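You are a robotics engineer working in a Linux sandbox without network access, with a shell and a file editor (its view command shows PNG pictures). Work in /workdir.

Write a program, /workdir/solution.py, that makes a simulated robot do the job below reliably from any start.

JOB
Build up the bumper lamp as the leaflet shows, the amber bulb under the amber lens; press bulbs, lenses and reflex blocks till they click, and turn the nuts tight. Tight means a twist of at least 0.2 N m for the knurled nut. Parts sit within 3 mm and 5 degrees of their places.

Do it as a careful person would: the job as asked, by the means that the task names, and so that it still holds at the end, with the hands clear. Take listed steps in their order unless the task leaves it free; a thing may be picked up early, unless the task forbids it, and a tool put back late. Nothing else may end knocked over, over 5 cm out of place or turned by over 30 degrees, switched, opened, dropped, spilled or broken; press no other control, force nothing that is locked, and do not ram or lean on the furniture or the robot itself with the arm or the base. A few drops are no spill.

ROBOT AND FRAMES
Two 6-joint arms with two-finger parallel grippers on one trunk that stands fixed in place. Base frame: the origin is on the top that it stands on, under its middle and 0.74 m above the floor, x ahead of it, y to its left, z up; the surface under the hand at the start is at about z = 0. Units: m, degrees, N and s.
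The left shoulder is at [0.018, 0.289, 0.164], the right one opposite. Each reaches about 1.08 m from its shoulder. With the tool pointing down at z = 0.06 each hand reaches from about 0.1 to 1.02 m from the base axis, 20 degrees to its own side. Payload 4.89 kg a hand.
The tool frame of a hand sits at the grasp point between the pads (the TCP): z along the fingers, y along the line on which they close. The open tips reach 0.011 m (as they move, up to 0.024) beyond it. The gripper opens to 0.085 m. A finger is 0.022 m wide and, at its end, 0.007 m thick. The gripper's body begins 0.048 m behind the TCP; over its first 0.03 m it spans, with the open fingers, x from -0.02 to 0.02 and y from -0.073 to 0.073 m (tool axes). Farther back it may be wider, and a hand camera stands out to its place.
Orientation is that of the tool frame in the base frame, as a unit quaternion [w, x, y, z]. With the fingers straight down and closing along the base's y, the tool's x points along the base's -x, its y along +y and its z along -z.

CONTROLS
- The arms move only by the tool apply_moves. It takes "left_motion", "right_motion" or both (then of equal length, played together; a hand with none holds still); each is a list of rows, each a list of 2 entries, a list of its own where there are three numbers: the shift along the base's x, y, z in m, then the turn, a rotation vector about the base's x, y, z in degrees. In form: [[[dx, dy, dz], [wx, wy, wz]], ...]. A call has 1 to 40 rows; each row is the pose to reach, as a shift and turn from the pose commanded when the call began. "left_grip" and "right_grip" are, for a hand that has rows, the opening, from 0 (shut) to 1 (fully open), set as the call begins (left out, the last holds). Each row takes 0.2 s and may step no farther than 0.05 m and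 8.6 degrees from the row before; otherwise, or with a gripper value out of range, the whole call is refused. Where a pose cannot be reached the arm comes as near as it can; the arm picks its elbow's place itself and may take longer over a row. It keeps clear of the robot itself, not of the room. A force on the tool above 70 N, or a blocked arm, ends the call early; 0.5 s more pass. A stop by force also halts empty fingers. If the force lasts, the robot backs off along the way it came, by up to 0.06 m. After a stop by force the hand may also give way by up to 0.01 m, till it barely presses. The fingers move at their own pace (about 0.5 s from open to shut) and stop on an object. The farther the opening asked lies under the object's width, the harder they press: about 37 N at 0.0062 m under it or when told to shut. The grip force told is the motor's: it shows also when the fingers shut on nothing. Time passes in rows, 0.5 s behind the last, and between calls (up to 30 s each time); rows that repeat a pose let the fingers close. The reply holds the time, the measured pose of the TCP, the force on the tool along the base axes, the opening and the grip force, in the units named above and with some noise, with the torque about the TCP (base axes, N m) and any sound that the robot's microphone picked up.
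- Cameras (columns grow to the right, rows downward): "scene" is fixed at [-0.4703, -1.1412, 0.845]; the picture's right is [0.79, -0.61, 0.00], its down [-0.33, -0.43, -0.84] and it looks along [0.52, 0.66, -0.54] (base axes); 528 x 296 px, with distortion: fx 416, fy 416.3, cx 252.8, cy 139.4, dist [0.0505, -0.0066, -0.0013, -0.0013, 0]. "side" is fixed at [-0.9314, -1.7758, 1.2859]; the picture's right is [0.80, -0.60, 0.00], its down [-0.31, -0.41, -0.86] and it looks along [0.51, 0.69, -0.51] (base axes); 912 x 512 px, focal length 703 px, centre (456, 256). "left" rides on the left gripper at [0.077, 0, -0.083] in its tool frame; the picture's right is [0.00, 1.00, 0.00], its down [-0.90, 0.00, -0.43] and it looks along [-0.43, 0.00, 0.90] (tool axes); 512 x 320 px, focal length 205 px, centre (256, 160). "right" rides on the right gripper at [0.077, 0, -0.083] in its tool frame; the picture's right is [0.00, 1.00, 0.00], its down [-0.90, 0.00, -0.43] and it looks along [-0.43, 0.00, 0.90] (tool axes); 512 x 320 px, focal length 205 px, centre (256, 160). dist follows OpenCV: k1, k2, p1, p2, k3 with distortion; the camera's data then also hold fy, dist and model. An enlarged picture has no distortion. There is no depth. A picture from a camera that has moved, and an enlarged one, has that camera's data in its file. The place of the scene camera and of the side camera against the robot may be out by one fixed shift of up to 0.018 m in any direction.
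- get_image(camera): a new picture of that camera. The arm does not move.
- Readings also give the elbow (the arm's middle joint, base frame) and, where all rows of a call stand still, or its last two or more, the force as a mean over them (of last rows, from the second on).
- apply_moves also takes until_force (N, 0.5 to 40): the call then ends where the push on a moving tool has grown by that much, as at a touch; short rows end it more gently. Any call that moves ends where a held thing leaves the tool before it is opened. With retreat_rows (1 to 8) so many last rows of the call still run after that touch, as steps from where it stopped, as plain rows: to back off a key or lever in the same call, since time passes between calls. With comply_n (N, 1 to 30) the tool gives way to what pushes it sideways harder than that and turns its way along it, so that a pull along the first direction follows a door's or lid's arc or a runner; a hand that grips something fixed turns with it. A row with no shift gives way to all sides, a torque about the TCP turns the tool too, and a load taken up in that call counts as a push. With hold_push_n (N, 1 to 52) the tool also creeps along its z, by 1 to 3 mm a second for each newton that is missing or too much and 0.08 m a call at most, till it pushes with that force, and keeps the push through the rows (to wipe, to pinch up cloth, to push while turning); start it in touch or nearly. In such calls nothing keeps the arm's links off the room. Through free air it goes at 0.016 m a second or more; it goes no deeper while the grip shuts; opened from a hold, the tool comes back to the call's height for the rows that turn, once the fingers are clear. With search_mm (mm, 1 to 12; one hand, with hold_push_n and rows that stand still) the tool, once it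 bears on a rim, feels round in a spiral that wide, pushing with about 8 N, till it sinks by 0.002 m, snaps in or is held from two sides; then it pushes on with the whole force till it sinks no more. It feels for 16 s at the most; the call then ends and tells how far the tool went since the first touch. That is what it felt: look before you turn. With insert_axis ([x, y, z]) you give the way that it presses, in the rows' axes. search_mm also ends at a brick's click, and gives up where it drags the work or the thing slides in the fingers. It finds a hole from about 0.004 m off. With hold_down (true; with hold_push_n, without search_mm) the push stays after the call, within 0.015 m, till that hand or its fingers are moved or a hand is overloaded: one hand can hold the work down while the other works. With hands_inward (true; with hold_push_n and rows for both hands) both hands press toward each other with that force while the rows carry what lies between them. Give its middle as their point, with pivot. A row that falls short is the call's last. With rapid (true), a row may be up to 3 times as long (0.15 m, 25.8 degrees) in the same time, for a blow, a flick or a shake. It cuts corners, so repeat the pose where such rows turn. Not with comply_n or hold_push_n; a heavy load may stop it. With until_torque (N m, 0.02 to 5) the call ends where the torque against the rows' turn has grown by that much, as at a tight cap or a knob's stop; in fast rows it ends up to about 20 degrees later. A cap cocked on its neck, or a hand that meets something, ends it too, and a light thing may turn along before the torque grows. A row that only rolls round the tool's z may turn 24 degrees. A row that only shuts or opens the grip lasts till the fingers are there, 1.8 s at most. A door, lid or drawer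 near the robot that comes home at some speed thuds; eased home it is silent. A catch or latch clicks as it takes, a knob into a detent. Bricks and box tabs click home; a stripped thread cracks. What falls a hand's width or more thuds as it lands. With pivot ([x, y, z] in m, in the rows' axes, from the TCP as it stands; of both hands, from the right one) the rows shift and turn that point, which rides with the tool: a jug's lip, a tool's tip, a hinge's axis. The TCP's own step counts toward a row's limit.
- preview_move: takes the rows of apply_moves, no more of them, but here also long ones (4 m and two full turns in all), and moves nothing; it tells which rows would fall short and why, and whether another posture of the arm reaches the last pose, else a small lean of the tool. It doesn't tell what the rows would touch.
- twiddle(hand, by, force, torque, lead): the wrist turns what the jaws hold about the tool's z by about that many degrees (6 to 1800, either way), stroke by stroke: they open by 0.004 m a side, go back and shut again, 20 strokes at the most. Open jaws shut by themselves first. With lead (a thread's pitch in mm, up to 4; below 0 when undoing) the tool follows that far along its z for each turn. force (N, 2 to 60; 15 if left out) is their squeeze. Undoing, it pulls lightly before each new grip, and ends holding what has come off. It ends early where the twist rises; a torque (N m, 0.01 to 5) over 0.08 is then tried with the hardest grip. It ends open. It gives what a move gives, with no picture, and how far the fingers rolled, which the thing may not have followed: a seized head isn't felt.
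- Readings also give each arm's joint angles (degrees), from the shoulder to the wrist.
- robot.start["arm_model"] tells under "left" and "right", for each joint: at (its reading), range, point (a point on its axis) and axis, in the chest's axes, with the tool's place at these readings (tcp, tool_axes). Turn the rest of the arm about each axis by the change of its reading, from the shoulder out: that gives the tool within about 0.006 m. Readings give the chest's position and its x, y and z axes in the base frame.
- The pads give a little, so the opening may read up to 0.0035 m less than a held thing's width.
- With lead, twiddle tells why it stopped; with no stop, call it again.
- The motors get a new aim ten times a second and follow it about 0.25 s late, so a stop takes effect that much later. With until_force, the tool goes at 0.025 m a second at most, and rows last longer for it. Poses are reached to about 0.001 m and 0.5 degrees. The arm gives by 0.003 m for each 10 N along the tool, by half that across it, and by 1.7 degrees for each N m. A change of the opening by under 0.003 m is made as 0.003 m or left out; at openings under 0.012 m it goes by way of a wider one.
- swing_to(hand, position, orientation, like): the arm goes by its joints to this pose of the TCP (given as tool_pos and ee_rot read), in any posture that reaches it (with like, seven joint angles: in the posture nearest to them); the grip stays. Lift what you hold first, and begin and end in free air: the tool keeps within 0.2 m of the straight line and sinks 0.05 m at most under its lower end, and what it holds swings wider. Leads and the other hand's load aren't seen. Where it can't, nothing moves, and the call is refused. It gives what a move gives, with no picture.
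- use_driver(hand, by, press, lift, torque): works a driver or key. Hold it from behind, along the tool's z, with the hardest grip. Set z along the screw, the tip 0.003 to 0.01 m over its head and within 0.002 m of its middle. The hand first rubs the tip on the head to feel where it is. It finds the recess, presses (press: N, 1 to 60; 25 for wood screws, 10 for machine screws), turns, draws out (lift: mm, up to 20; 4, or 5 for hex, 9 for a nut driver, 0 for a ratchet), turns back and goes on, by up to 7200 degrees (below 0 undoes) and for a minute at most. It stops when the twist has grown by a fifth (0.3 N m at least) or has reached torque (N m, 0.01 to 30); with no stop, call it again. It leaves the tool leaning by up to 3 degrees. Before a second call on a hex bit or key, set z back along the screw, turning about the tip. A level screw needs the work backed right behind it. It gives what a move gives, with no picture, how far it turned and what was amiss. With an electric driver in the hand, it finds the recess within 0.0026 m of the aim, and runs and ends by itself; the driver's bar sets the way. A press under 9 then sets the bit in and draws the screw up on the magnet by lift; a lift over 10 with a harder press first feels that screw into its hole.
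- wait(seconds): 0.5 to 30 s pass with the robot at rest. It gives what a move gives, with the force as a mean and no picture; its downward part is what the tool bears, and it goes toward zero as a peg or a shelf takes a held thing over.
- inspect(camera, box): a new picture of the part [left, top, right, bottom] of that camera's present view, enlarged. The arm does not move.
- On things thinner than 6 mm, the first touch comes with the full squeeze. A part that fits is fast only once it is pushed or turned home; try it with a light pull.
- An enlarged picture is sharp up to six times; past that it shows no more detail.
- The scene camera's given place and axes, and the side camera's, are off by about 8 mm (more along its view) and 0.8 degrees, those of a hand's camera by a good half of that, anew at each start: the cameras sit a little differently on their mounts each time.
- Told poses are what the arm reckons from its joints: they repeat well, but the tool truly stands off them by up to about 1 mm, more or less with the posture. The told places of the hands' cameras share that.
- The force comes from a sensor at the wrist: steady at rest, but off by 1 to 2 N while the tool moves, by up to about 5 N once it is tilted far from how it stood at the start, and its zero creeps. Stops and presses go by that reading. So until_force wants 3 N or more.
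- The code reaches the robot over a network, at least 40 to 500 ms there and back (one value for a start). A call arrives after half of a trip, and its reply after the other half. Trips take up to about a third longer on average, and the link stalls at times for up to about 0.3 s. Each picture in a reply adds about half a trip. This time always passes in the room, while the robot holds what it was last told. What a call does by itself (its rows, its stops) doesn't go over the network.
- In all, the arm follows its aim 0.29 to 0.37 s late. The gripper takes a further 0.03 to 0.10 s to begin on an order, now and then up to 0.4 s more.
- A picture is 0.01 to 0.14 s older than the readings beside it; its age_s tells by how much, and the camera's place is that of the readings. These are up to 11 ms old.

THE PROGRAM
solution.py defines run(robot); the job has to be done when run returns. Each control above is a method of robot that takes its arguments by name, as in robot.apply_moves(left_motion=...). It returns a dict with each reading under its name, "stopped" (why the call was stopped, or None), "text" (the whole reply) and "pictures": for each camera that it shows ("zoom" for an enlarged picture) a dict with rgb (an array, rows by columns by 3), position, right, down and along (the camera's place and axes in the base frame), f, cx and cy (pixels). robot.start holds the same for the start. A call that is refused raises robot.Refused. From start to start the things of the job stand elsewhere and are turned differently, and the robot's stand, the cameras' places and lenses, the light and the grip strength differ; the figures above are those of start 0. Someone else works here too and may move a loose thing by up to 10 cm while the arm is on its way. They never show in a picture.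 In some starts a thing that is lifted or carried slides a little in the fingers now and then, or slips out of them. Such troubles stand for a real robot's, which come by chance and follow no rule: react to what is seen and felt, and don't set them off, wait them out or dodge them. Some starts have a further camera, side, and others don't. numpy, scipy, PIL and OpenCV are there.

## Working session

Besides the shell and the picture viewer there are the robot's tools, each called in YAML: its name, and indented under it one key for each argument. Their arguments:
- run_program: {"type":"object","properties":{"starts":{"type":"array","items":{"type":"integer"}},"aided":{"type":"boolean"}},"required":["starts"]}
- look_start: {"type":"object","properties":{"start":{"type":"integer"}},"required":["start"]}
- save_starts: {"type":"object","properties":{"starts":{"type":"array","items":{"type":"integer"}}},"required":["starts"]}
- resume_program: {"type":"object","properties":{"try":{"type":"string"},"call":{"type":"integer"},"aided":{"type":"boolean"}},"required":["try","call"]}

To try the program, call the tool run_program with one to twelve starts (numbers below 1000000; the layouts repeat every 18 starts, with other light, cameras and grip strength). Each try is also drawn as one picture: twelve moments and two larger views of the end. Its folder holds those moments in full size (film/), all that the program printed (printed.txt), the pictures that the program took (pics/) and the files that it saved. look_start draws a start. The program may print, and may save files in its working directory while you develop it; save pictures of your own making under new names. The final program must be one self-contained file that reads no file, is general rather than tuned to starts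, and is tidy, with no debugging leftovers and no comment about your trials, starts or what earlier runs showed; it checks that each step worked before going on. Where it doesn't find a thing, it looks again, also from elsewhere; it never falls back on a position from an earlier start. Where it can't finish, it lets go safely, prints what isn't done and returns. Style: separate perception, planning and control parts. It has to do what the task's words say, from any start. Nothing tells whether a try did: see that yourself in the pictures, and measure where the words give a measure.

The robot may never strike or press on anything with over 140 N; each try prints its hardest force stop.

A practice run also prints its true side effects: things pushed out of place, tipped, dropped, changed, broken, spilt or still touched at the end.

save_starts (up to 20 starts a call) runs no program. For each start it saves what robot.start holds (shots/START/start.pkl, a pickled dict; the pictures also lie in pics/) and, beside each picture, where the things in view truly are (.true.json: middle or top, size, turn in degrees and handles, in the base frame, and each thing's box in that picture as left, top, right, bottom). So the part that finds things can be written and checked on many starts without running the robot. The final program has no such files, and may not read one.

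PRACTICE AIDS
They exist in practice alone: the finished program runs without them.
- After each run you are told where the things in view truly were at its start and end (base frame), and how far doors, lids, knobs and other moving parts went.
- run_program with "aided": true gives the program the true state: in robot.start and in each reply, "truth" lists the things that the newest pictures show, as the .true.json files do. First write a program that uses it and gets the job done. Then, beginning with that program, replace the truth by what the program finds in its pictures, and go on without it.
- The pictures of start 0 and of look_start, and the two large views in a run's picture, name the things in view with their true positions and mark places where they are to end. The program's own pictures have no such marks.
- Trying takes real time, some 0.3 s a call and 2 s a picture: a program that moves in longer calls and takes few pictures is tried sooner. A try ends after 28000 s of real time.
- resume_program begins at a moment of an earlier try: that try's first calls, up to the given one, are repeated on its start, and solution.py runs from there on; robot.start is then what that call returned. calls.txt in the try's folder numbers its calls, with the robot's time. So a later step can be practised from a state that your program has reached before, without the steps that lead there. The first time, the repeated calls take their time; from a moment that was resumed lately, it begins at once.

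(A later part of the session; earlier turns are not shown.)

run_program:
  starts: [874,875,876,877,878,879,880,881,882,883,884,885]

```text
start 874: the program ran to its end; ended at 1711 s after 518 calls; force stops 0; side effects: none; picture: runs/070_start874/film.png
truly, at the start (base frame, m): chrome reflector middle [0.173, 0.36, 0.01], turned 83.0 degrees; chrome reflector middle [0.418, 0.077, 0.01], turned -37.0 degrees; chrome reflector middle [0.205, 0.104, 0.01], turned 152.0 degrees; lamp bezel middle [0.428, -0.166, 0.012], turned -94.0 degrees; amber bulb middle [0.061, 0.163, 0.01], turned 178.0 degrees; clear bulb middle [0.142, 0.011, 0.01], turned 48.0 degrees; clear bulb middle [0.398, 0.224, 0.01], turned 142.0 degrees; amber lamp lens middle [0.28, -0.418, 0.022], turned -107.0 degrees; red lamp lens middle [0.104, -0.217, 0.022], turned 110.0 degrees; white lamp lens middle [0.4, -0.528, 0.022], turned 34.0 degrees; red reflex block middle [0.154, -0.534, 0.013], turned -90.0 degrees; red reflex block middle [0.288, -0.545, 0.013], turned 0.0 degrees; knurled nut middle [0.516, -0.469, 0.008], turned 31.0 degrees; knurled nut middle [0.223, -0.603, 0.008], turned -97.0 degrees; leaflet middle [0.604, -0.055, 0.133], turned -91.0 degrees; parts box middle [0.645, -0.67, 0.05], turned -86.0 degrees
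truly, at the end (base frame, m): chrome reflector middle [0.251, -0.085, 0.034], turned 90.0 degrees; chrome reflector middle [0.25, -0.15, 0.034], turned 90.0 degrees; chrome reflector middle [0.249, -0.215, 0.034], turned 90.0 degrees; lamp bezel middle [0.25, -0.149, 0.036], turned -90.0 degrees; amber bulb middle [0.25, -0.086, 0.049], turned 90.0 degrees; clear bulb middle [0.25, -0.214, 0.049], turned 90.0 degrees; clear bulb middle [0.25, -0.15, 0.049], turned 90.0 degrees; amber lamp lens middle [0.25, -0.086, 0.051], turned -90.0 degrees; red lamp lens middle [0.25, -0.15, 0.051], turned 90.0 degrees; white lamp lens middle [0.25, -0.214, 0.051], turned 90.0 degrees; red reflex block middle [0.25, -0.041, 0.037], turned 90.0 degrees; red reflex block middle [0.25, -0.259, 0.037], turned -90.0 degrees; knurled nut middle [0.25, -0.3, 0.05], turned -28.0 degrees; knurled nut middle [0.25, 0.0, 0.049], turned -170.0 degrees
The lamp is built up.

start 875: the program ran to its end; ended at 1727 s after 566 calls; force stops 0; side effects: none; picture: runs/070_start875/film.png
truly, at the start (base frame, m): chrome reflector middle [0.356, 0.137, 0.01], turned -55.0 degrees; chrome reflector middle [0.196, 0.266, 0.01], turned 69.0 degrees; chrome reflector middle [0.194, 0.151, 0.01], turned -113.0 degrees; lamp bezel middle [0.336, -0.113, 0.018], turned -88.0 degrees; amber bulb middle [0.12, 0.18, 0.01], turned -141.0 degrees; clear bulb middle [0.406, 0.341, 0.01], turned -58.0 degrees; clear bulb middle [0.447, 0.249, 0.01], turned -149.0 degrees; amber lamp lens middle [0.105, -0.545, 0.022], turned -164.0 degrees; red lamp lens middle [0.342, -0.436, 0.022], turned -114.0 degrees; white lamp lens middle [0.334, -0.612, 0.022], turned -2.0 degrees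; red reflex block middle [0.228, -0.446, 0.013], turned 96.0 degrees; red reflex block middle [0.062, -0.236, 0.013], turned 135.0 degrees; knurled nut middle [0.431, -0.428, 0.008], turned 24.0 degrees; knurled nut middle [0.075, -0.608, 0.008], turned -11.0 degrees; leaflet middle [0.541, -0.14, 0.133], turned -96.0 degrees; bezel rest middle [0.336, -0.113, 0.006], turned -88.0 degrees
truly, at the end (base frame, m): chrome reflector middle [0.2, -0.1, 0.034], turned -90.0 degrees; chrome reflector middle [0.2, -0.035, 0.034], turned 90.0 degrees; chrome reflector middle [0.2, -0.164, 0.034], turned 90.0 degrees; lamp bezel middle [0.201, -0.099, 0.036], turned 90.0 degrees; clear bulb middle [0.2, -0.1, 0.049], turned 91.0 degrees; clear bulb middle [0.2, -0.164, 0.049], turned 90.0 degrees; amber lamp lens middle [0.2, -0.036, 0.051], turned 90.0 degrees; red lamp lens middle [0.2, -0.1, 0.051], turned -90.0 degrees; white lamp lens middle [0.2, -0.164, 0.051], turned -90.0 degrees; red reflex block middle [0.2, 0.009, 0.037], turned 90.0 degrees; red reflex block middle [0.2, -0.209, 0.037], turned -90.0 degrees; knurled nut middle [0.2, -0.25, 0.05], turned -14.0 degrees; knurled nut middle [0.2, 0.05, 0.049], turned -83.0 degrees
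While fitting the reflector: the reflector is not where it was.
While fitting the bezel: the right hand lost what it held.
While fitting the bezel: the bezel slipped out of the fingers.
The lamp is built up.

start 876: the program ran to its end; ended at 1377 s after 486 calls; force stops 0; side effects: none; picture: runs/070_start876/film.png
truly, at the start (base frame, m): chrome reflector middle [0.401, 0.346, 0.01], turned 134.0 degrees; chrome reflector middle [0.393, 0.495, 0.01], turned 121.0 degrees; chrome reflector middle [0.229, 0.512, 0.01], turned 92.0 degrees; lamp bezel middle [0.34, -0.012, 0.015], turned 93.0 degrees; amber bulb middle [0.399, 0.221, 0.01], turned -13.0 degrees; clear bulb middle [0.185, 0.351, 0.01], turned -157.0 degrees; clear bulb middle [0.339, 0.233, 0.01], turned -178.0 degrees; amber lamp lens middle [0.425, -0.126, 0.022], turned -94.0 degrees; red lamp lens middle [0.113, 0.089, 0.022], turned 85.0 degrees; white lamp lens middle [0.129, -0.157, 0.022], turned 29.0 degrees; red reflex block middle [0.442, 0.076, 0.013], turned -25.0 degrees; red reflex block middle [0.077, -0.254, 0.013], turned -85.0 degrees; knurled nut middle [0.432, -0.281, 0.008], turned 173.0 degrees; knurled nut middle [0.36, -0.299, 0.008], turned 160.0 degrees; leaflet middle [0.587, 0.025, 0.133], turned -89.0 degrees; spray can middle [0.665, 0.61, 0.1], turned -96.0 degrees
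truly, at the end (base frame, m): chrome reflector middle [0.25, -0.014, 0.034], turned 90.0 degrees; chrome reflector middle [0.25, 0.05, 0.034], turned 90.0 degrees; chrome reflector middle [0.25, 0.114, 0.034], turned -90.0 degrees; lamp bezel middle [0.25, 0.051, 0.036], turned 90.0 degrees; amber bulb middle [0.25, 0.114, 0.049], turned 90.0 degrees; clear bulb middle [0.25, 0.05, 0.049], turned -89.0 degrees; clear bulb middle [0.25, -0.014, 0.049], turned 91.0 degrees; amber lamp lens middle [0.25, 0.114, 0.051], turned -90.0 degrees; red lamp lens middle [0.25, 0.05, 0.051], turned -90.0 degrees; white lamp lens middle [0.25, -0.014, 0.051], turned 90.0 degrees; red reflex block middle [0.25, -0.059, 0.037], turned 90.0 degrees; red reflex block middle [0.25, 0.159, 0.037], turned -90.0 degrees; knurled nut middle [0.25, 0.2, 0.049], turned -75.0 degrees; knurled nut middle [0.25, -0.1, 0.05], turned -141.0 degrees
The lamp is built up.

start 877: the program ran to its end; ended at 1605 s after 547 calls; force stops 0; side effects: none; picture: runs/070_start877/film.png
truly, at the start (base frame, m): chrome reflector middle [0.404, 0.259, 0.01], turned 7.0 degrees; chrome reflector middle [0.116, 0.3, 0.01], turned 79.0 degrees; chrome reflector middle [0.128, -0.049, 0.01], turned 8.0 degrees; lamp bezel middle [0.394, -0.044, 0.015], turned -86.0 degrees; amber bulb middle [0.38, 0.378, 0.01], turned -4.0 degrees; clear bulb middle [0.164, 0.181, 0.01], turned -20.0 degrees; clear bulb middle [0.118, 0.029, 0.01], turned -41.0 degrees; amber lamp lens middle [0.352, -0.486, 0.022], turned 96.0 degrees; red lamp lens middle [0.21, -0.504, 0.022], turned -41.0 degrees; white lamp lens middle [0.283, -0.36, 0.022], turned 127.0 degrees; red reflex block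 middle [0.093, -0.132, 0.013], turned -51.0 degrees; red reflex block middle [0.34, -0.27, 0.013], turned -115.0 degrees; knurled nut middle [0.33, -0.636, 0.008], turned 50.0 degrees; knurled nut middle [0.462, -0.516, 0.008], turned -26.0 degrees; parts box middle [0.645, -0.62, 0.05], turned -86.0 degrees; leaflet middle [0.59, -0.071, 0.133], turned -89.0 degrees
truly, at the end (base frame, m): chrome reflector middle [0.25, -0.036, 0.034], turned 90.0 degrees; chrome reflector middle [0.25, -0.165, 0.034], turned -90.0 degrees; lamp bezel middle [0.25, -0.101, 0.036], turned -90.0 degrees; amber bulb middle [0.25, -0.036, 0.049], turned 90.0 degrees; clear bulb middle [0.25, -0.164, 0.049], turned 90.0 degrees; clear bulb middle [0.25, -0.1, 0.049], turned 91.0 degrees; amber lamp lens middle [0.25, -0.036, 0.051], turned -90.0 degrees; red lamp lens middle [0.25, -0.1, 0.051], turned 90.0 degrees; white lamp lens middle [0.25, -0.164, 0.051], turned 90.0 degrees; red reflex block middle [0.25, -0.209, 0.037], turned -90.0 degrees; red reflex block middle [0.25, 0.009, 0.037], turned -90.0 degrees; knurled nut middle [0.25, 0.05, 0.049], turned -79.0 degrees; knurled nut middle [0.25, -0.25, 0.05], turned -174.0 degrees
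While fitting the bezel: the right hand lost what it held.
While fitting the bezel: the bezel slipped out of the fingers.
While fitting the bezel: the left hand lost what it held.
While fitting the bezel: the bezel slipped out of the fingers.
The lamp is built up.

start 878: the program ran to its end; ended at 1556 s after 521 calls; force stops 0; side effects: none; picture: runs/070_start878/film.png
truly, at the start (base frame, m): chrome reflector middle [0.22, 0.29, 0.01], turned -57.0 degrees; chrome reflector middle [0.251, 0.411, 0.01], turned 56.0 degrees; chrome reflector middle [0.387, 0.335, 0.01], turned 151.0 degrees; lamp bezel middle [0.323, -0.108, 0.017], turned 94.0 degrees; amber bulb middle [0.346, 0.248, 0.01], turned 114.0 degrees; clear bulb middle [0.113, 0.147, 0.01], turned 168.0 degrees; clear bulb middle [0.399, 0.129, 0.01], turned -114.0 degrees; amber lamp lens middle [0.162, -0.534, 0.022], turned 150.0 degrees; red lamp lens middle [0.31, -0.332, 0.022], turned -60.0 degrees; white lamp lens middle [0.293, -0.497, 0.022], turned -92.0 degrees; red reflex block middle [0.226, -0.344, 0.013], turned -63.0 degrees; red reflex block middle [0.033, -0.299, 0.013], turned -111.0 degrees; knurled nut middle [0.291, -0.407, 0.008], turned -52.0 degrees; knurled nut middle [0.43, -0.47, 0.008], turned -45.0 degrees; leaflet middle [0.548, -0.076, 0.133], turned -88.0 degrees; bezel rest middle [0.37, -0.05, 0.006], turned -90.0 degrees
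truly, at the end (base frame, m): chrome reflector middle [0.25, -0.115, 0.034], turned 90.0 degrees; chrome reflector middle [0.25, 0.013, 0.034], turned 90.0 degrees; chrome reflector middle [0.25, -0.05, 0.034], turned 90.0 degrees; lamp bezel middle [0.25, -0.049, 0.036], turned 90.0 degrees; amber bulb middle [0.25, 0.014, 0.049], turned 90.0 degrees; clear bulb middle [0.25, -0.05, 0.049], turned 89.0 degrees; clear bulb middle [0.25, -0.114, 0.049], turned 91.0 degrees; amber lamp lens middle [0.25, 0.014, 0.051], turned 90.0 degrees; red lamp lens middle [0.25, -0.05, 0.051], turned -90.0 degrees; white lamp lens middle [0.25, -0.114, 0.051], turned 90.0 degrees; red reflex block middle [0.25, -0.159, 0.037], turned 89.0 degrees; red reflex block middle [0.25, 0.059, 0.037], turned 90.0 degrees; knurled nut middle [0.25, -0.2, 0.05], turned 70.0 degrees; knurled nut middle [0.25, 0.1, 0.05], turned -83.0 degrees
The lamp is built up.

start 879: the program ran to its end; ended at 1454 s after 546 calls; force stops 0; side effects: none; picture: runs/070_start879/film.png
truly, at the start (base frame, m): chrome reflector middle [0.103, -0.061, 0.01], turned -131.0 degrees; chrome reflector middle [0.152, -0.229, 0.01], turned -114.0 degrees; chrome reflector middle [0.175, 0.085, 0.01], turned -147.0 degrees; lamp bezel middle [0.349, -0.209, 0.018], turned -90.0 degrees; amber bulb middle [0.38, 0.002, 0.01], turned 127.0 degrees; clear bulb middle [0.223, 0.23, 0.01], turned 68.0 degrees; clear bulb middle [0.372, 0.232, 0.01], turned 28.0 degrees; amber lamp lens middle [0.465, -0.632, 0.022], turned 94.0 degrees; red lamp lens middle [0.199, -0.532, 0.022], turned -134.0 degrees; white lamp lens middle [0.254, -0.762, 0.022], turned -134.0 degrees; red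 reflex block middle [0.387, -0.542, 0.013], turned -102.0 degrees; red reflex block middle [0.101, -0.704, 0.013], turned -70.0 degrees; knurled nut middle [0.298, -0.662, 0.008], turned -114.0 degrees; knurled nut middle [0.094, -0.639, 0.008], turned 108.0 degrees; leaflet middle [0.569, -0.209, 0.133], turned -79.0 degrees; parts box middle [0.645, -0.77, 0.05], turned -86.0 degrees
truly, at the end (base frame, m): chrome reflector middle [0.251, -0.186, 0.034], turned -90.0 degrees; chrome reflector middle [0.25, -0.314, 0.034], turned -90.0 degrees; chrome reflector middle [0.25, -0.25, 0.034], turned -90.0 degrees; lamp bezel middle [0.25, -0.25, 0.036], turned -90.0 degrees; amber bulb middle [0.25, -0.186, 0.049], turned 90.0 degrees; clear bulb middle [0.25, -0.314, 0.049], turned 90.0 degrees; clear bulb middle [0.25, -0.25, 0.049], turned 90.0 degrees; amber lamp lens middle [0.25, -0.186, 0.051], turned 90.0 degrees; red lamp lens middle [0.25, -0.25, 0.051], turned 90.0 degrees; white lamp lens middle [0.25, -0.314, 0.051], turned -90.0 degrees; red reflex block middle [0.25, -0.359, 0.037], turned -90.0 degrees; red reflex block middle [0.25, -0.141, 0.037], turned 90.0 degrees; knurled nut middle [0.25, -0.4, 0.05], turned -122.0 degrees; knurled nut middle [0.25, -0.1, 0.049], turned 39.0 degrees
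The lamp is built up.

start 880: the program ran to its end; ended at 1482 s after 460 calls; force stops 0; side effects: none; picture: runs/070_start880/film.png
truly, at the start (base frame, m): chrome reflector middle [0.258, 0.351, 0.01], turned 95.0 degrees; chrome reflector middle [0.409, 0.391, 0.01], turned -137.0 degrees; chrome reflector middle [0.069, 0.253, 0.01], turned -90.0 degrees; lamp bezel middle [0.357, 0.015, 0.018], turned 75.0 degrees; amber bulb middle [0.138, 0.204, 0.01], turned -27.0 degrees; clear bulb middle [0.146, 0.058, 0.01], turned 107.0 degrees; clear bulb middle [0.326, 0.296, 0.012], turned -34.0 degrees; amber lamp lens middle [0.353, -0.453, 0.022], turned 2.0 degrees; red lamp lens middle [0.374, -0.286, 0.022], turned 172.0 degrees; white lamp lens middle [0.01, -0.168, 0.022], turned -30.0 degrees; red reflex block middle [0.097, -0.202, 0.013], turned 69.0 degrees; red reflex block middle [0.174, -0.221, 0.013], turned -60.0 degrees; knurled nut middle [0.14, -0.02, 0.008], turned 32.0 degrees; knurled nut middle [0.322, -0.2, 0.008], turned 33.0 degrees; leaflet middle [0.591, 0.011, 0.133], turned -82.0 degrees; bezel rest middle [0.35, 0.029, 0.006], turned -91.0 degrees
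truly, at the end (base frame, m): chrome reflector middle [0.25, 0.05, 0.034], turned -90.0 degrees; chrome reflector middle [0.251, 0.114, 0.034], turned 90.0 degrees; lamp bezel middle [0.25, 0.05, 0.036], turned 90.0 degrees; clear bulb middle [0.25, -0.014, 0.049], turned -90.0 degrees; clear bulb middle [0.25, 0.05, 0.049], turned 89.0 degrees; amber lamp lens middle [0.25, 0.114, 0.051], turned -90.0 degrees; red lamp lens middle [0.25, 0.05, 0.051], turned -90.0 degrees; white lamp lens middle [0.25, -0.014, 0.051], turned -90.0 degrees; red reflex block middle [0.25, 0.159, 0.037], turned 90.0 degrees; red reflex block middle [0.25, -0.059, 0.037], turned 90.0 degrees; knurled nut middle [0.25, -0.1, 0.05], turned 88.0 degrees; knurled nut middle [0.25, 0.2, 0.049], turned -70.0 degrees
The lamp is built up.

start 881: the program ran to its end; ended at 1547 s after 509 calls; force stops 0; side effects: none; picture: runs/070_start881/film.png
truly, at the start (base frame, m): chrome reflector middle [0.215, 0.163, 0.01], turned -131.0 degrees; chrome reflector middle [0.386, 0.374, 0.01], turned 20.0 degrees; chrome reflector middle [0.056, 0.293, 0.01], turned 101.0 degrees; lamp bezel middle [0.399, -0.112, 0.018], turned -85.0 degrees; amber bulb middle [0.494, 0.125, 0.01], turned 117.0 degrees; clear bulb middle [0.31, 0.056, 0.01], turned 142.0 degrees; clear bulb middle [0.114, 0.186, 0.01], turned 0.0 degrees; amber lamp lens middle [0.398, -0.552, 0.022], turned 159.0 degrees; red lamp lens middle [0.263, -0.339, 0.022], turned 14.0 degrees; white lamp lens middle [0.056, -0.167, 0.022], turned 27.0 degrees; red reflex block middle [0.423, -0.358, 0.013], turned 45.0 degrees; red reflex block middle [0.227, -0.594, 0.013], turned 4.0 degrees;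 knurled nut middle [0.374, -0.416, 0.008], turned -16.0 degrees; knurled nut middle [0.268, -0.426, 0.008], turned 84.0 degrees; leaflet middle [0.611, -0.179, 0.133], turned -93.0 degrees; parts box middle [0.645, -0.62, 0.05], turned -86.0 degrees
truly, at the end (base frame, m): chrome reflector middle [0.25, -0.164, 0.034], turned -90.0 degrees; chrome reflector middle [0.25, -0.1, 0.034], turned 90.0 degrees; chrome reflector middle [0.25, -0.036, 0.034], turned 90.0 degrees; lamp bezel middle [0.25, -0.099, 0.036], turned -90.0 degrees; amber bulb middle [0.25, -0.036, 0.049], turned 90.0 degrees; clear bulb middle [0.25, -0.164, 0.049], turned 90.0 degrees; clear bulb middle [0.25, -0.1, 0.049], turned 91.0 degrees; amber lamp lens middle [0.25, -0.036, 0.051], turned 90.0 degrees; red lamp lens middle [0.25, -0.1, 0.051], turned -90.0 degrees; white lamp lens middle [0.25, -0.164, 0.051], turned 90.0 degrees; red reflex block middle [0.25, -0.209, 0.037], turned 91.0 degrees; red reflex block middle [0.25, 0.009, 0.037], turned 90.0 degrees; knurled nut middle [0.25, 0.05, 0.049], turned -94.0 degrees; knurled nut middle [0.25, -0.25, 0.05], turned 83.0 degrees
The lamp is built up.

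start 882: the program ran to its end; ended at 1405 s after 559 calls; force stops 0; side effects: none; picture: runs/070_start882/film.png
truly, at the start (base frame, m): chrome reflector middle [0.157, 0.263, 0.01], turned -166.0 degrees; chrome reflector middle [0.08, 0.103, 0.01], turned -142.0 degrees; chrome reflector middle [0.413, 0.12, 0.01], turned 53.0 degrees; lamp bezel middle [0.402, -0.132, 0.015], turned 93.0 degrees; amber bulb middle [0.123, 0.023, 0.01], turned -84.0 degrees; clear bulb middle [0.092, -0.191, 0.01], turned 85.0 degrees; clear bulb middle [0.396, 0.294, 0.01], turned -18.0 degrees; amber lamp lens middle [0.261, -0.672, 0.022], turned 151.0 degrees; red lamp lens middle [0.451, -0.424, 0.022], turned 88.0 degrees; white lamp lens middle [0.089, -0.272, 0.022], turned -62.0 degrees; red reflex block middle [0.493, -0.612, 0.013], turned 158.0 degrees; red reflex block middle [0.062, -0.575, 0.013], turned -34.0 degrees; knurled nut middle [0.29, -0.399, 0.008], turned 87.0 degrees; knurled nut middle [0.262, -0.556, 0.008], turned 104.0 degrees; leaflet middle [0.607, -0.153, 0.133], turned -87.0 degrees; bulb stand middle [0.315, 0.17, 0.008], turned -90.0 degrees
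truly, at the end (base frame, m): chrome reflector middle [0.25, -0.086, 0.034], turned -90.0 degrees; chrome reflector middle [0.25, -0.214, 0.034], turned 90.0 degrees; chrome reflector middle [0.25, -0.15, 0.034], turned -90.0 degrees; lamp bezel middle [0.251, -0.15, 0.036], turned 90.0 degrees; amber bulb middle [0.25, -0.086, 0.049], turned 88.0 degrees; clear bulb middle [0.25, -0.214, 0.049], turned 90.0 degrees; clear bulb middle [0.25, -0.15, 0.049], turned 90.0 degrees; amber lamp lens middle [0.25, -0.086, 0.051], turned 90.0 degrees; red lamp lens middle [0.25, -0.15, 0.051], turned 90.0 degrees; white lamp lens middle [0.25, -0.214, 0.051], turned 90.0 degrees; red reflex block middle [0.25, -0.259, 0.037], turned -90.0 degrees; red reflex block middle [0.25, -0.041, 0.037], turned -90.0 degrees; knurled nut middle [0.25, -0.3, 0.05], turned 20.0 degrees; knurled nut middle [0.25, 0.0, 0.049], turned 7.0 degrees
While fitting the reflex block: the reflex block was not gripped as planned.
While fitting the nut: the right hand lost what it held.
While fitting the nut: the nut slipped out of the fingers.
The lamp is built up.

start 883: the program ran to its end; ended at 1671 s after 507 calls; force stops 0; side effects: none; picture: runs/070_start883/film.png
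truly, at the start (base frame, m): chrome reflector middle [0.133, 0.241, 0.01], turned 3.0 degrees; chrome reflector middle [0.437, 0.401, 0.01], turned 136.0 degrees; chrome reflector middle [0.179, 0.464, 0.01], turned 152.0 degrees; lamp bezel middle [0.415, -0.031, 0.012], turned 81.0 degrees; amber bulb middle [0.376, 0.315, 0.01], turned 174.0 degrees; clear bulb middle [0.25, 0.583, 0.01], turned -113.0 degrees; clear bulb middle [0.376, 0.493, 0.01], turned 22.0 degrees; amber lamp lens middle [0.281, -0.327, 0.022], turned 22.0 degrees; red lamp lens middle [0.088, 0.119, 0.022], turned -172.0 degrees; white lamp lens middle [0.396, -0.271, 0.022], turned 116.0 degrees; red reflex block middle [0.296, -0.107, 0.013], turned 64.0 degrees; red reflex block middle [0.183, -0.121, 0.013], turned 49.0 degrees; knurled nut middle [0.192, -0.059, 0.008], turned -108.0 degrees; knurled nut middle [0.092, -0.215, 0.008], turned 31.0 degrees; leaflet middle [0.592, 0.077, 0.133], turned -88.0 degrees; spray can middle [0.665, 0.71, 0.1], turned -96.0 degrees
truly, at the end (base frame, m): chrome reflector middle [0.25, 0.086, 0.034], turned 90.0 degrees; chrome reflector middle [0.25, 0.151, 0.034], turned 90.0 degrees; chrome reflector middle [0.25, 0.214, 0.034], turned 90.0 degrees; lamp bezel middle [0.251, 0.151, 0.036], turned -90.0 degrees; amber bulb middle [0.25, 0.214, 0.049], turned -88.0 degrees; clear bulb middle [0.25, 0.15, 0.049], turned -90.0 degrees; clear bulb middle [0.25, 0.086, 0.049], turned -91.0 degrees; amber lamp lens middle [0.25, 0.214, 0.051], turned -90.0 degrees; red lamp lens middle [0.25, 0.15, 0.051], turned -90.0 degrees; white lamp lens middle [0.25, 0.086, 0.051], turned -90.0 degrees; red reflex block middle [0.25, 0.041, 0.037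], turned 90.0 degrees; red reflex block middle [0.25, 0.259, 0.037], turned 90.0 degrees; knurled nut middle [0.25, 0.0, 0.05], turned 68.0 degrees; knurled nut middle [0.25, 0.3, 0.05], turned 100.0 degrees
While fitting the reflector: the right arm fell short by 0.014 m.
The lamp is built up.

start 884: the program ran to its end; ended at 1571 s after 544 calls; force stops 0; side effects: none; picture: runs/070_start884/film.png
truly, at the start (base frame, m): chrome reflector middle [0.216, 0.586, 0.01], turned 56.0 degrees; chrome reflector middle [0.1, 0.716, 0.01], turned -55.0 degrees; chrome reflector middle [0.401, 0.621, 0.01], turned 117.0 degrees; lamp bezel middle [0.399, 0.208, 0.018], turned -104.0 degrees; amber bulb middle [0.424, 0.416, 0.01], turned -15.0 degrees; clear bulb middle [0.143, 0.582, 0.01], turned -48.0 degrees; clear bulb middle [0.396, 0.728, 0.01], turned -17.0 degrees; amber lamp lens middle [0.202, -0.169, 0.022], turned -170.0 degrees; red lamp lens middle [0.412, -0.138, 0.022], turned -84.0 degrees; white lamp lens middle [0.143, 0.234, 0.022], turned -124.0 degrees; red reflex block middle [0.262, -0.08, 0.013], turned 123.0 degrees; red reflex block middle [0.097, 0.05, 0.013], turned 65.0 degrees; knurled nut middle [0.32, -0.051, 0.008], turned 78.0 degrees; knurled nut middle [0.256, -0.297, 0.008], turned -154.0 degrees; leaflet middle [0.598, 0.298, 0.133], turned -91.0 degrees; bulb stand middle [0.315, 0.57, 0.008], turned -90.0 degrees
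truly, at the end (base frame, m): chrome reflector middle [0.251, 0.314, 0.034], turned 90.0 degrees; chrome reflector middle [0.25, 0.249, 0.034], turned -90.0 degrees; chrome reflector middle [0.25, 0.186, 0.034], turned -90.0 degrees; lamp bezel middle [0.25, 0.25, 0.036], turned -90.0 degrees; amber bulb middle [0.25, 0.314, 0.049], turned -91.0 degrees; clear bulb middle [0.25, 0.25, 0.049], turned -91.0 degrees; clear bulb middle [0.25, 0.186, 0.049], turned -89.0 degrees; amber lamp lens middle [0.25, 0.314, 0.051], turned 90.0 degrees; red lamp lens middle [0.25, 0.25, 0.051], turned 90.0 degrees; white lamp lens middle [0.25, 0.186, 0.051], turned -90.0 degrees; red reflex block middle [0.25, 0.141, 0.037], turned -90.0 degrees; red reflex block middle [0.25, 0.359, 0.037], turned 90.0 degrees; knurled nut middle [0.25, 0.1, 0.05], turned 49.0 degrees; knurled nut middle [0.25, 0.4, 0.05], turned 138.0 degrees
While fitting the reflector: the reflector was not gripped as planned.
The lamp is built up.

start 885: the program ran to its end; ended at 1517 s after 485 calls; force stops 0; side effects: none; picture: runs/070_start885/film.png
truly, at the start (base frame, m): chrome reflector middle [0.435, 0.647, 0.01], turned 13.0 degrees; chrome reflector middle [0.254, 0.727, 0.01], turned -81.0 degrees; chrome reflector middle [0.397, 0.502, 0.01], turned 20.0 degrees; lamp bezel middle [0.37, 0.25, 0.018], turned -90.0 degrees; amber bulb middle [0.319, 0.461, 0.01], turned 167.0 degrees; clear bulb middle [0.22, 0.528, 0.01], turned -76.0 degrees; clear bulb middle [0.332, 0.694, 0.01], turned -131.0 degrees; amber lamp lens middle [0.337, -0.154, 0.022], turned 156.0 degrees; red lamp lens middle [0.238, -0.048, 0.022], turned 72.0 degrees; white lamp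 lens middle [0.021, -0.193, 0.022], turned -81.0 degrees; red reflex block middle [0.265, -0.254, 0.013], turned 46.0 degrees; red reflex block middle [0.328, -0.03, 0.013], turned -86.0 degrees; knurled nut middle [0.44, 0.031, 0.008], turned -35.0 degrees; knurled nut middle [0.25, 0.027, 0.008], turned -6.0 degrees; leaflet middle [0.592, 0.18, 0.133], turned -96.0 degrees; bezel rest middle [0.37, 0.25, 0.006], turned -90.0 degrees
truly, at the end (base frame, m): chrome reflector middle [0.251, 0.25, 0.034], turned 90.0 degrees; chrome reflector middle [0.25, 0.314, 0.034], turned -90.0 degrees; chrome reflector middle [0.251, 0.186, 0.034], turned 90.0 degrees; lamp bezel middle [0.25, 0.25, 0.036], turned 90.0 degrees; amber bulb middle [0.25, 0.314, 0.049], turned -90.0 degrees; clear bulb middle [0.25, 0.25, 0.049], turned -89.0 degrees; clear bulb middle [0.25, 0.186, 0.049], turned -91.0 degrees; amber lamp lens middle [0.25, 0.314, 0.051], turned -90.0 degrees; red lamp lens middle [0.25, 0.25, 0.051], turned 90.0 degrees; white lamp lens middle [0.25, 0.186, 0.051], turned -90.0 degrees; red reflex block middle [0.25, 0.359, 0.037], turned 90.0 degrees; red reflex block middle [0.25, 0.141, 0.037], turned 90.0 degrees; knurled nut middle [0.25, 0.4, 0.049], turned 3.0 degrees; knurled nut middle [0.25, 0.1, 0.05], turned 19.0 degrees
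The lamp is built up.
```

```bash
cd /workdir && cmp solution.py tmp/solution_070.py && echo same && wc solution.py && python3 tmp/lint.py; ls -d */ | head -30; ls -t runs 2>/dev/null | head -15; ls -t tries 2>/dev/null | head -15; grep -n -i "truth\|open(\|pickle\|np.load\|np.save\|imwrite" solution.py | head
```

```text
same
  2705  16275 136935 solution.py
undefined colour top
undefined tone top
undefined x top
undefined quarter top
undefined slant top
undefined pitch top
undefined yaw top
undefined force top
undefined step top
2706 lines
exp/
pics/
runs/
shots/
src/
src_020/
src_022/
src_023/
src_025/
src_026/
src_027/
src_028/
src_029/
src_033/
src_034/
src_035/
src_038/
src_040/
src_047/
src_048/
src_050/
src_056/
src_060/
src_065/
src_068/
src_070/
start0/
tmp/
070_start875
070_start874
070_start883
070_start877
070_start884
070_start881
070_start885
070_start880
070_start879
070_start878
070_start876
070_start882
069_start862
069_start871
069_start868
```

```bash
cd /workdir && ls runs/070_start875 runs/070_start875/film; ls runs/070_start875/pics | tail -8; for s in 875 877 880; do echo == $s; tail -25 runs/070_start$s/printed.txt; done; cat tmp/mont.py; grep -n "for colour\|for tone\|for quarter\|for slant\|for pitch\|for yaw\|for force\|for step" solution.py | head -20
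```

```text
runs/070_start875:
calls.txt
film
film.png
pics
printed.txt
solution.py

runs/070_start875/film:
00_0s.png
01_49s.png
02_105s.png
03_172s.png
04_268s.png
05_379s.png
06_473s.png
07_658s.png
08_912s.png
09_1126s.png
10_1472s.png
11_1727s.png
617_zoom.json
617_zoom.png
618_zoom.json
618_zoom.png
619_zoom.json
619_zoom.png
620_zoom.json
620_zoom.png
== 875
While fitting the reflector: the reflector is not where it was.
While fitting the bezel: the right hand lost what it held.
While fitting the bezel: the bezel slipped out of the fingers.
The lamp is built up.
== 877
While fitting the bezel: the right hand lost what it held.
While fitting the bezel: the bezel slipped out of the fingers.
While fitting the bezel: the left hand lost what it held.
While fitting the bezel: the bezel slipped out of the fingers.
The lamp is built up.
== 880
The lamp is built up.
import sys,cv2,numpy as np,os
def mont(files,cols=3,out='/workdir/tmp/a.png',scale=1.0,label=True):
    ims=[]
    for f in files:
        im=cv2.imread(f) if isinstance(f,str) else f
        if scale!=1: im=cv2.resize(im,None,fx=scale,fy=scale,interpolation=cv2.INTER_CUBIC if scale>1 else cv2.INTER_AREA)
        if label and isinstance(f,str): cv2.putText(im,os.path.basename(f)[:-4],(3,14),0,0.5,(0,255,255),1)
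        ims.append(im)
    H=max(i.shape[0] for i in ims);W=max(i.shape[1] for i in ims)
    rows=(len(ims)+cols-1)//cols
    o=np.zeros((rows*H,cols*W,3),np.uint8)
    for k,i in enumerate(ims): o[k//cols*H:k//cols*H+i.shape[0],k%cols*W:k%cols*W+i.shape[1]]=i
    cv2.imwrite(out,o)
if __name__=='__main__':
    mont(sys.argv[4:],int(sys.argv[2]),sys.argv[1],float(sys.argv[3]))
427:          for colour, tone in (("white", LIGHT), ("red", REDDISH), ("amber", YELLOWISH))}
842:        return self.share_map([colours[colour] for colours in self.colours], usable, MAP_POINTS + height * Z)
850:        for yaw in kind.yaws:
866:            poses = [shift(0.55, y, 0) @ turn(Z, yaw) for y in (-0.27, 0, 0.27) for yaw in range(-120, -59, 4)]
868:            for step in ring(0.07, 0, 6):  # the edges of what is printed on it can pass for its own
872:            starts = [self._scan(kind, [at @ turn(Z, yaw) for yaw in range(-15, 16, 5)], shifts, masks, 1)[0]
934:    poses = [housing @ turn(Z, yaw) for yaw in (-1.5, 0, 1.5)]
1023:        up = best_fit([up] + [fitted(up.pose @ shift(step), 0.8 * MM) for step in ring(RIM_WIDTH, 0, 4)])
1091:                 for level in levels for rest in kind.rests for yaw in kind.yaws]
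1151:             for yaw in range(-42, 43, 3) for pitch in range(-24, 25, 3) for roll in (0, -20, 20, -45, 45)]
1485:SLANTS = [quarter + slant for quarter in (0, 90, 180, 270) for slant in (0, 20, 35, 40, 45, 50, 55, 70)]
1517:        return [home @ turn(Z, yaw) for yaw in range(0, 360, 30 if self.kind is NUT else 180)]
1551:    for slant in (-55, -45, -35, -20, 0, 20, 35, 40, 45, 50, 55, 60, 70, 90):
1563:        for slant in (0, 20, 40, 45, 50, 60, 90) + (() if flat else (30, 125, 140, 150)):
1592:        for slant in SLANTS:
1699:                for spot in self.spots(thing, count) for rest in rests for yaw in range(0, 360, 30)]
1827:        return [[step[:3].tolist(), step[3:].tolist()] for step in steps]
2045:ALL_ROUND = [(yaw, pitch) for pitch in (22, 8, 35) for yaw in (0, 35, -35, 70, -70, 110, -110, 150, -150)]
2154:        points, flatter = spot + ring(0.012, 0.008, 8), [(yaw, pitch + 15) for yaw, pitch in directions]
2272:            sideways = [(yaw + side, pitch) for side in (0, 25, -25, 45, -45) for pitch in (45, 35)]
```

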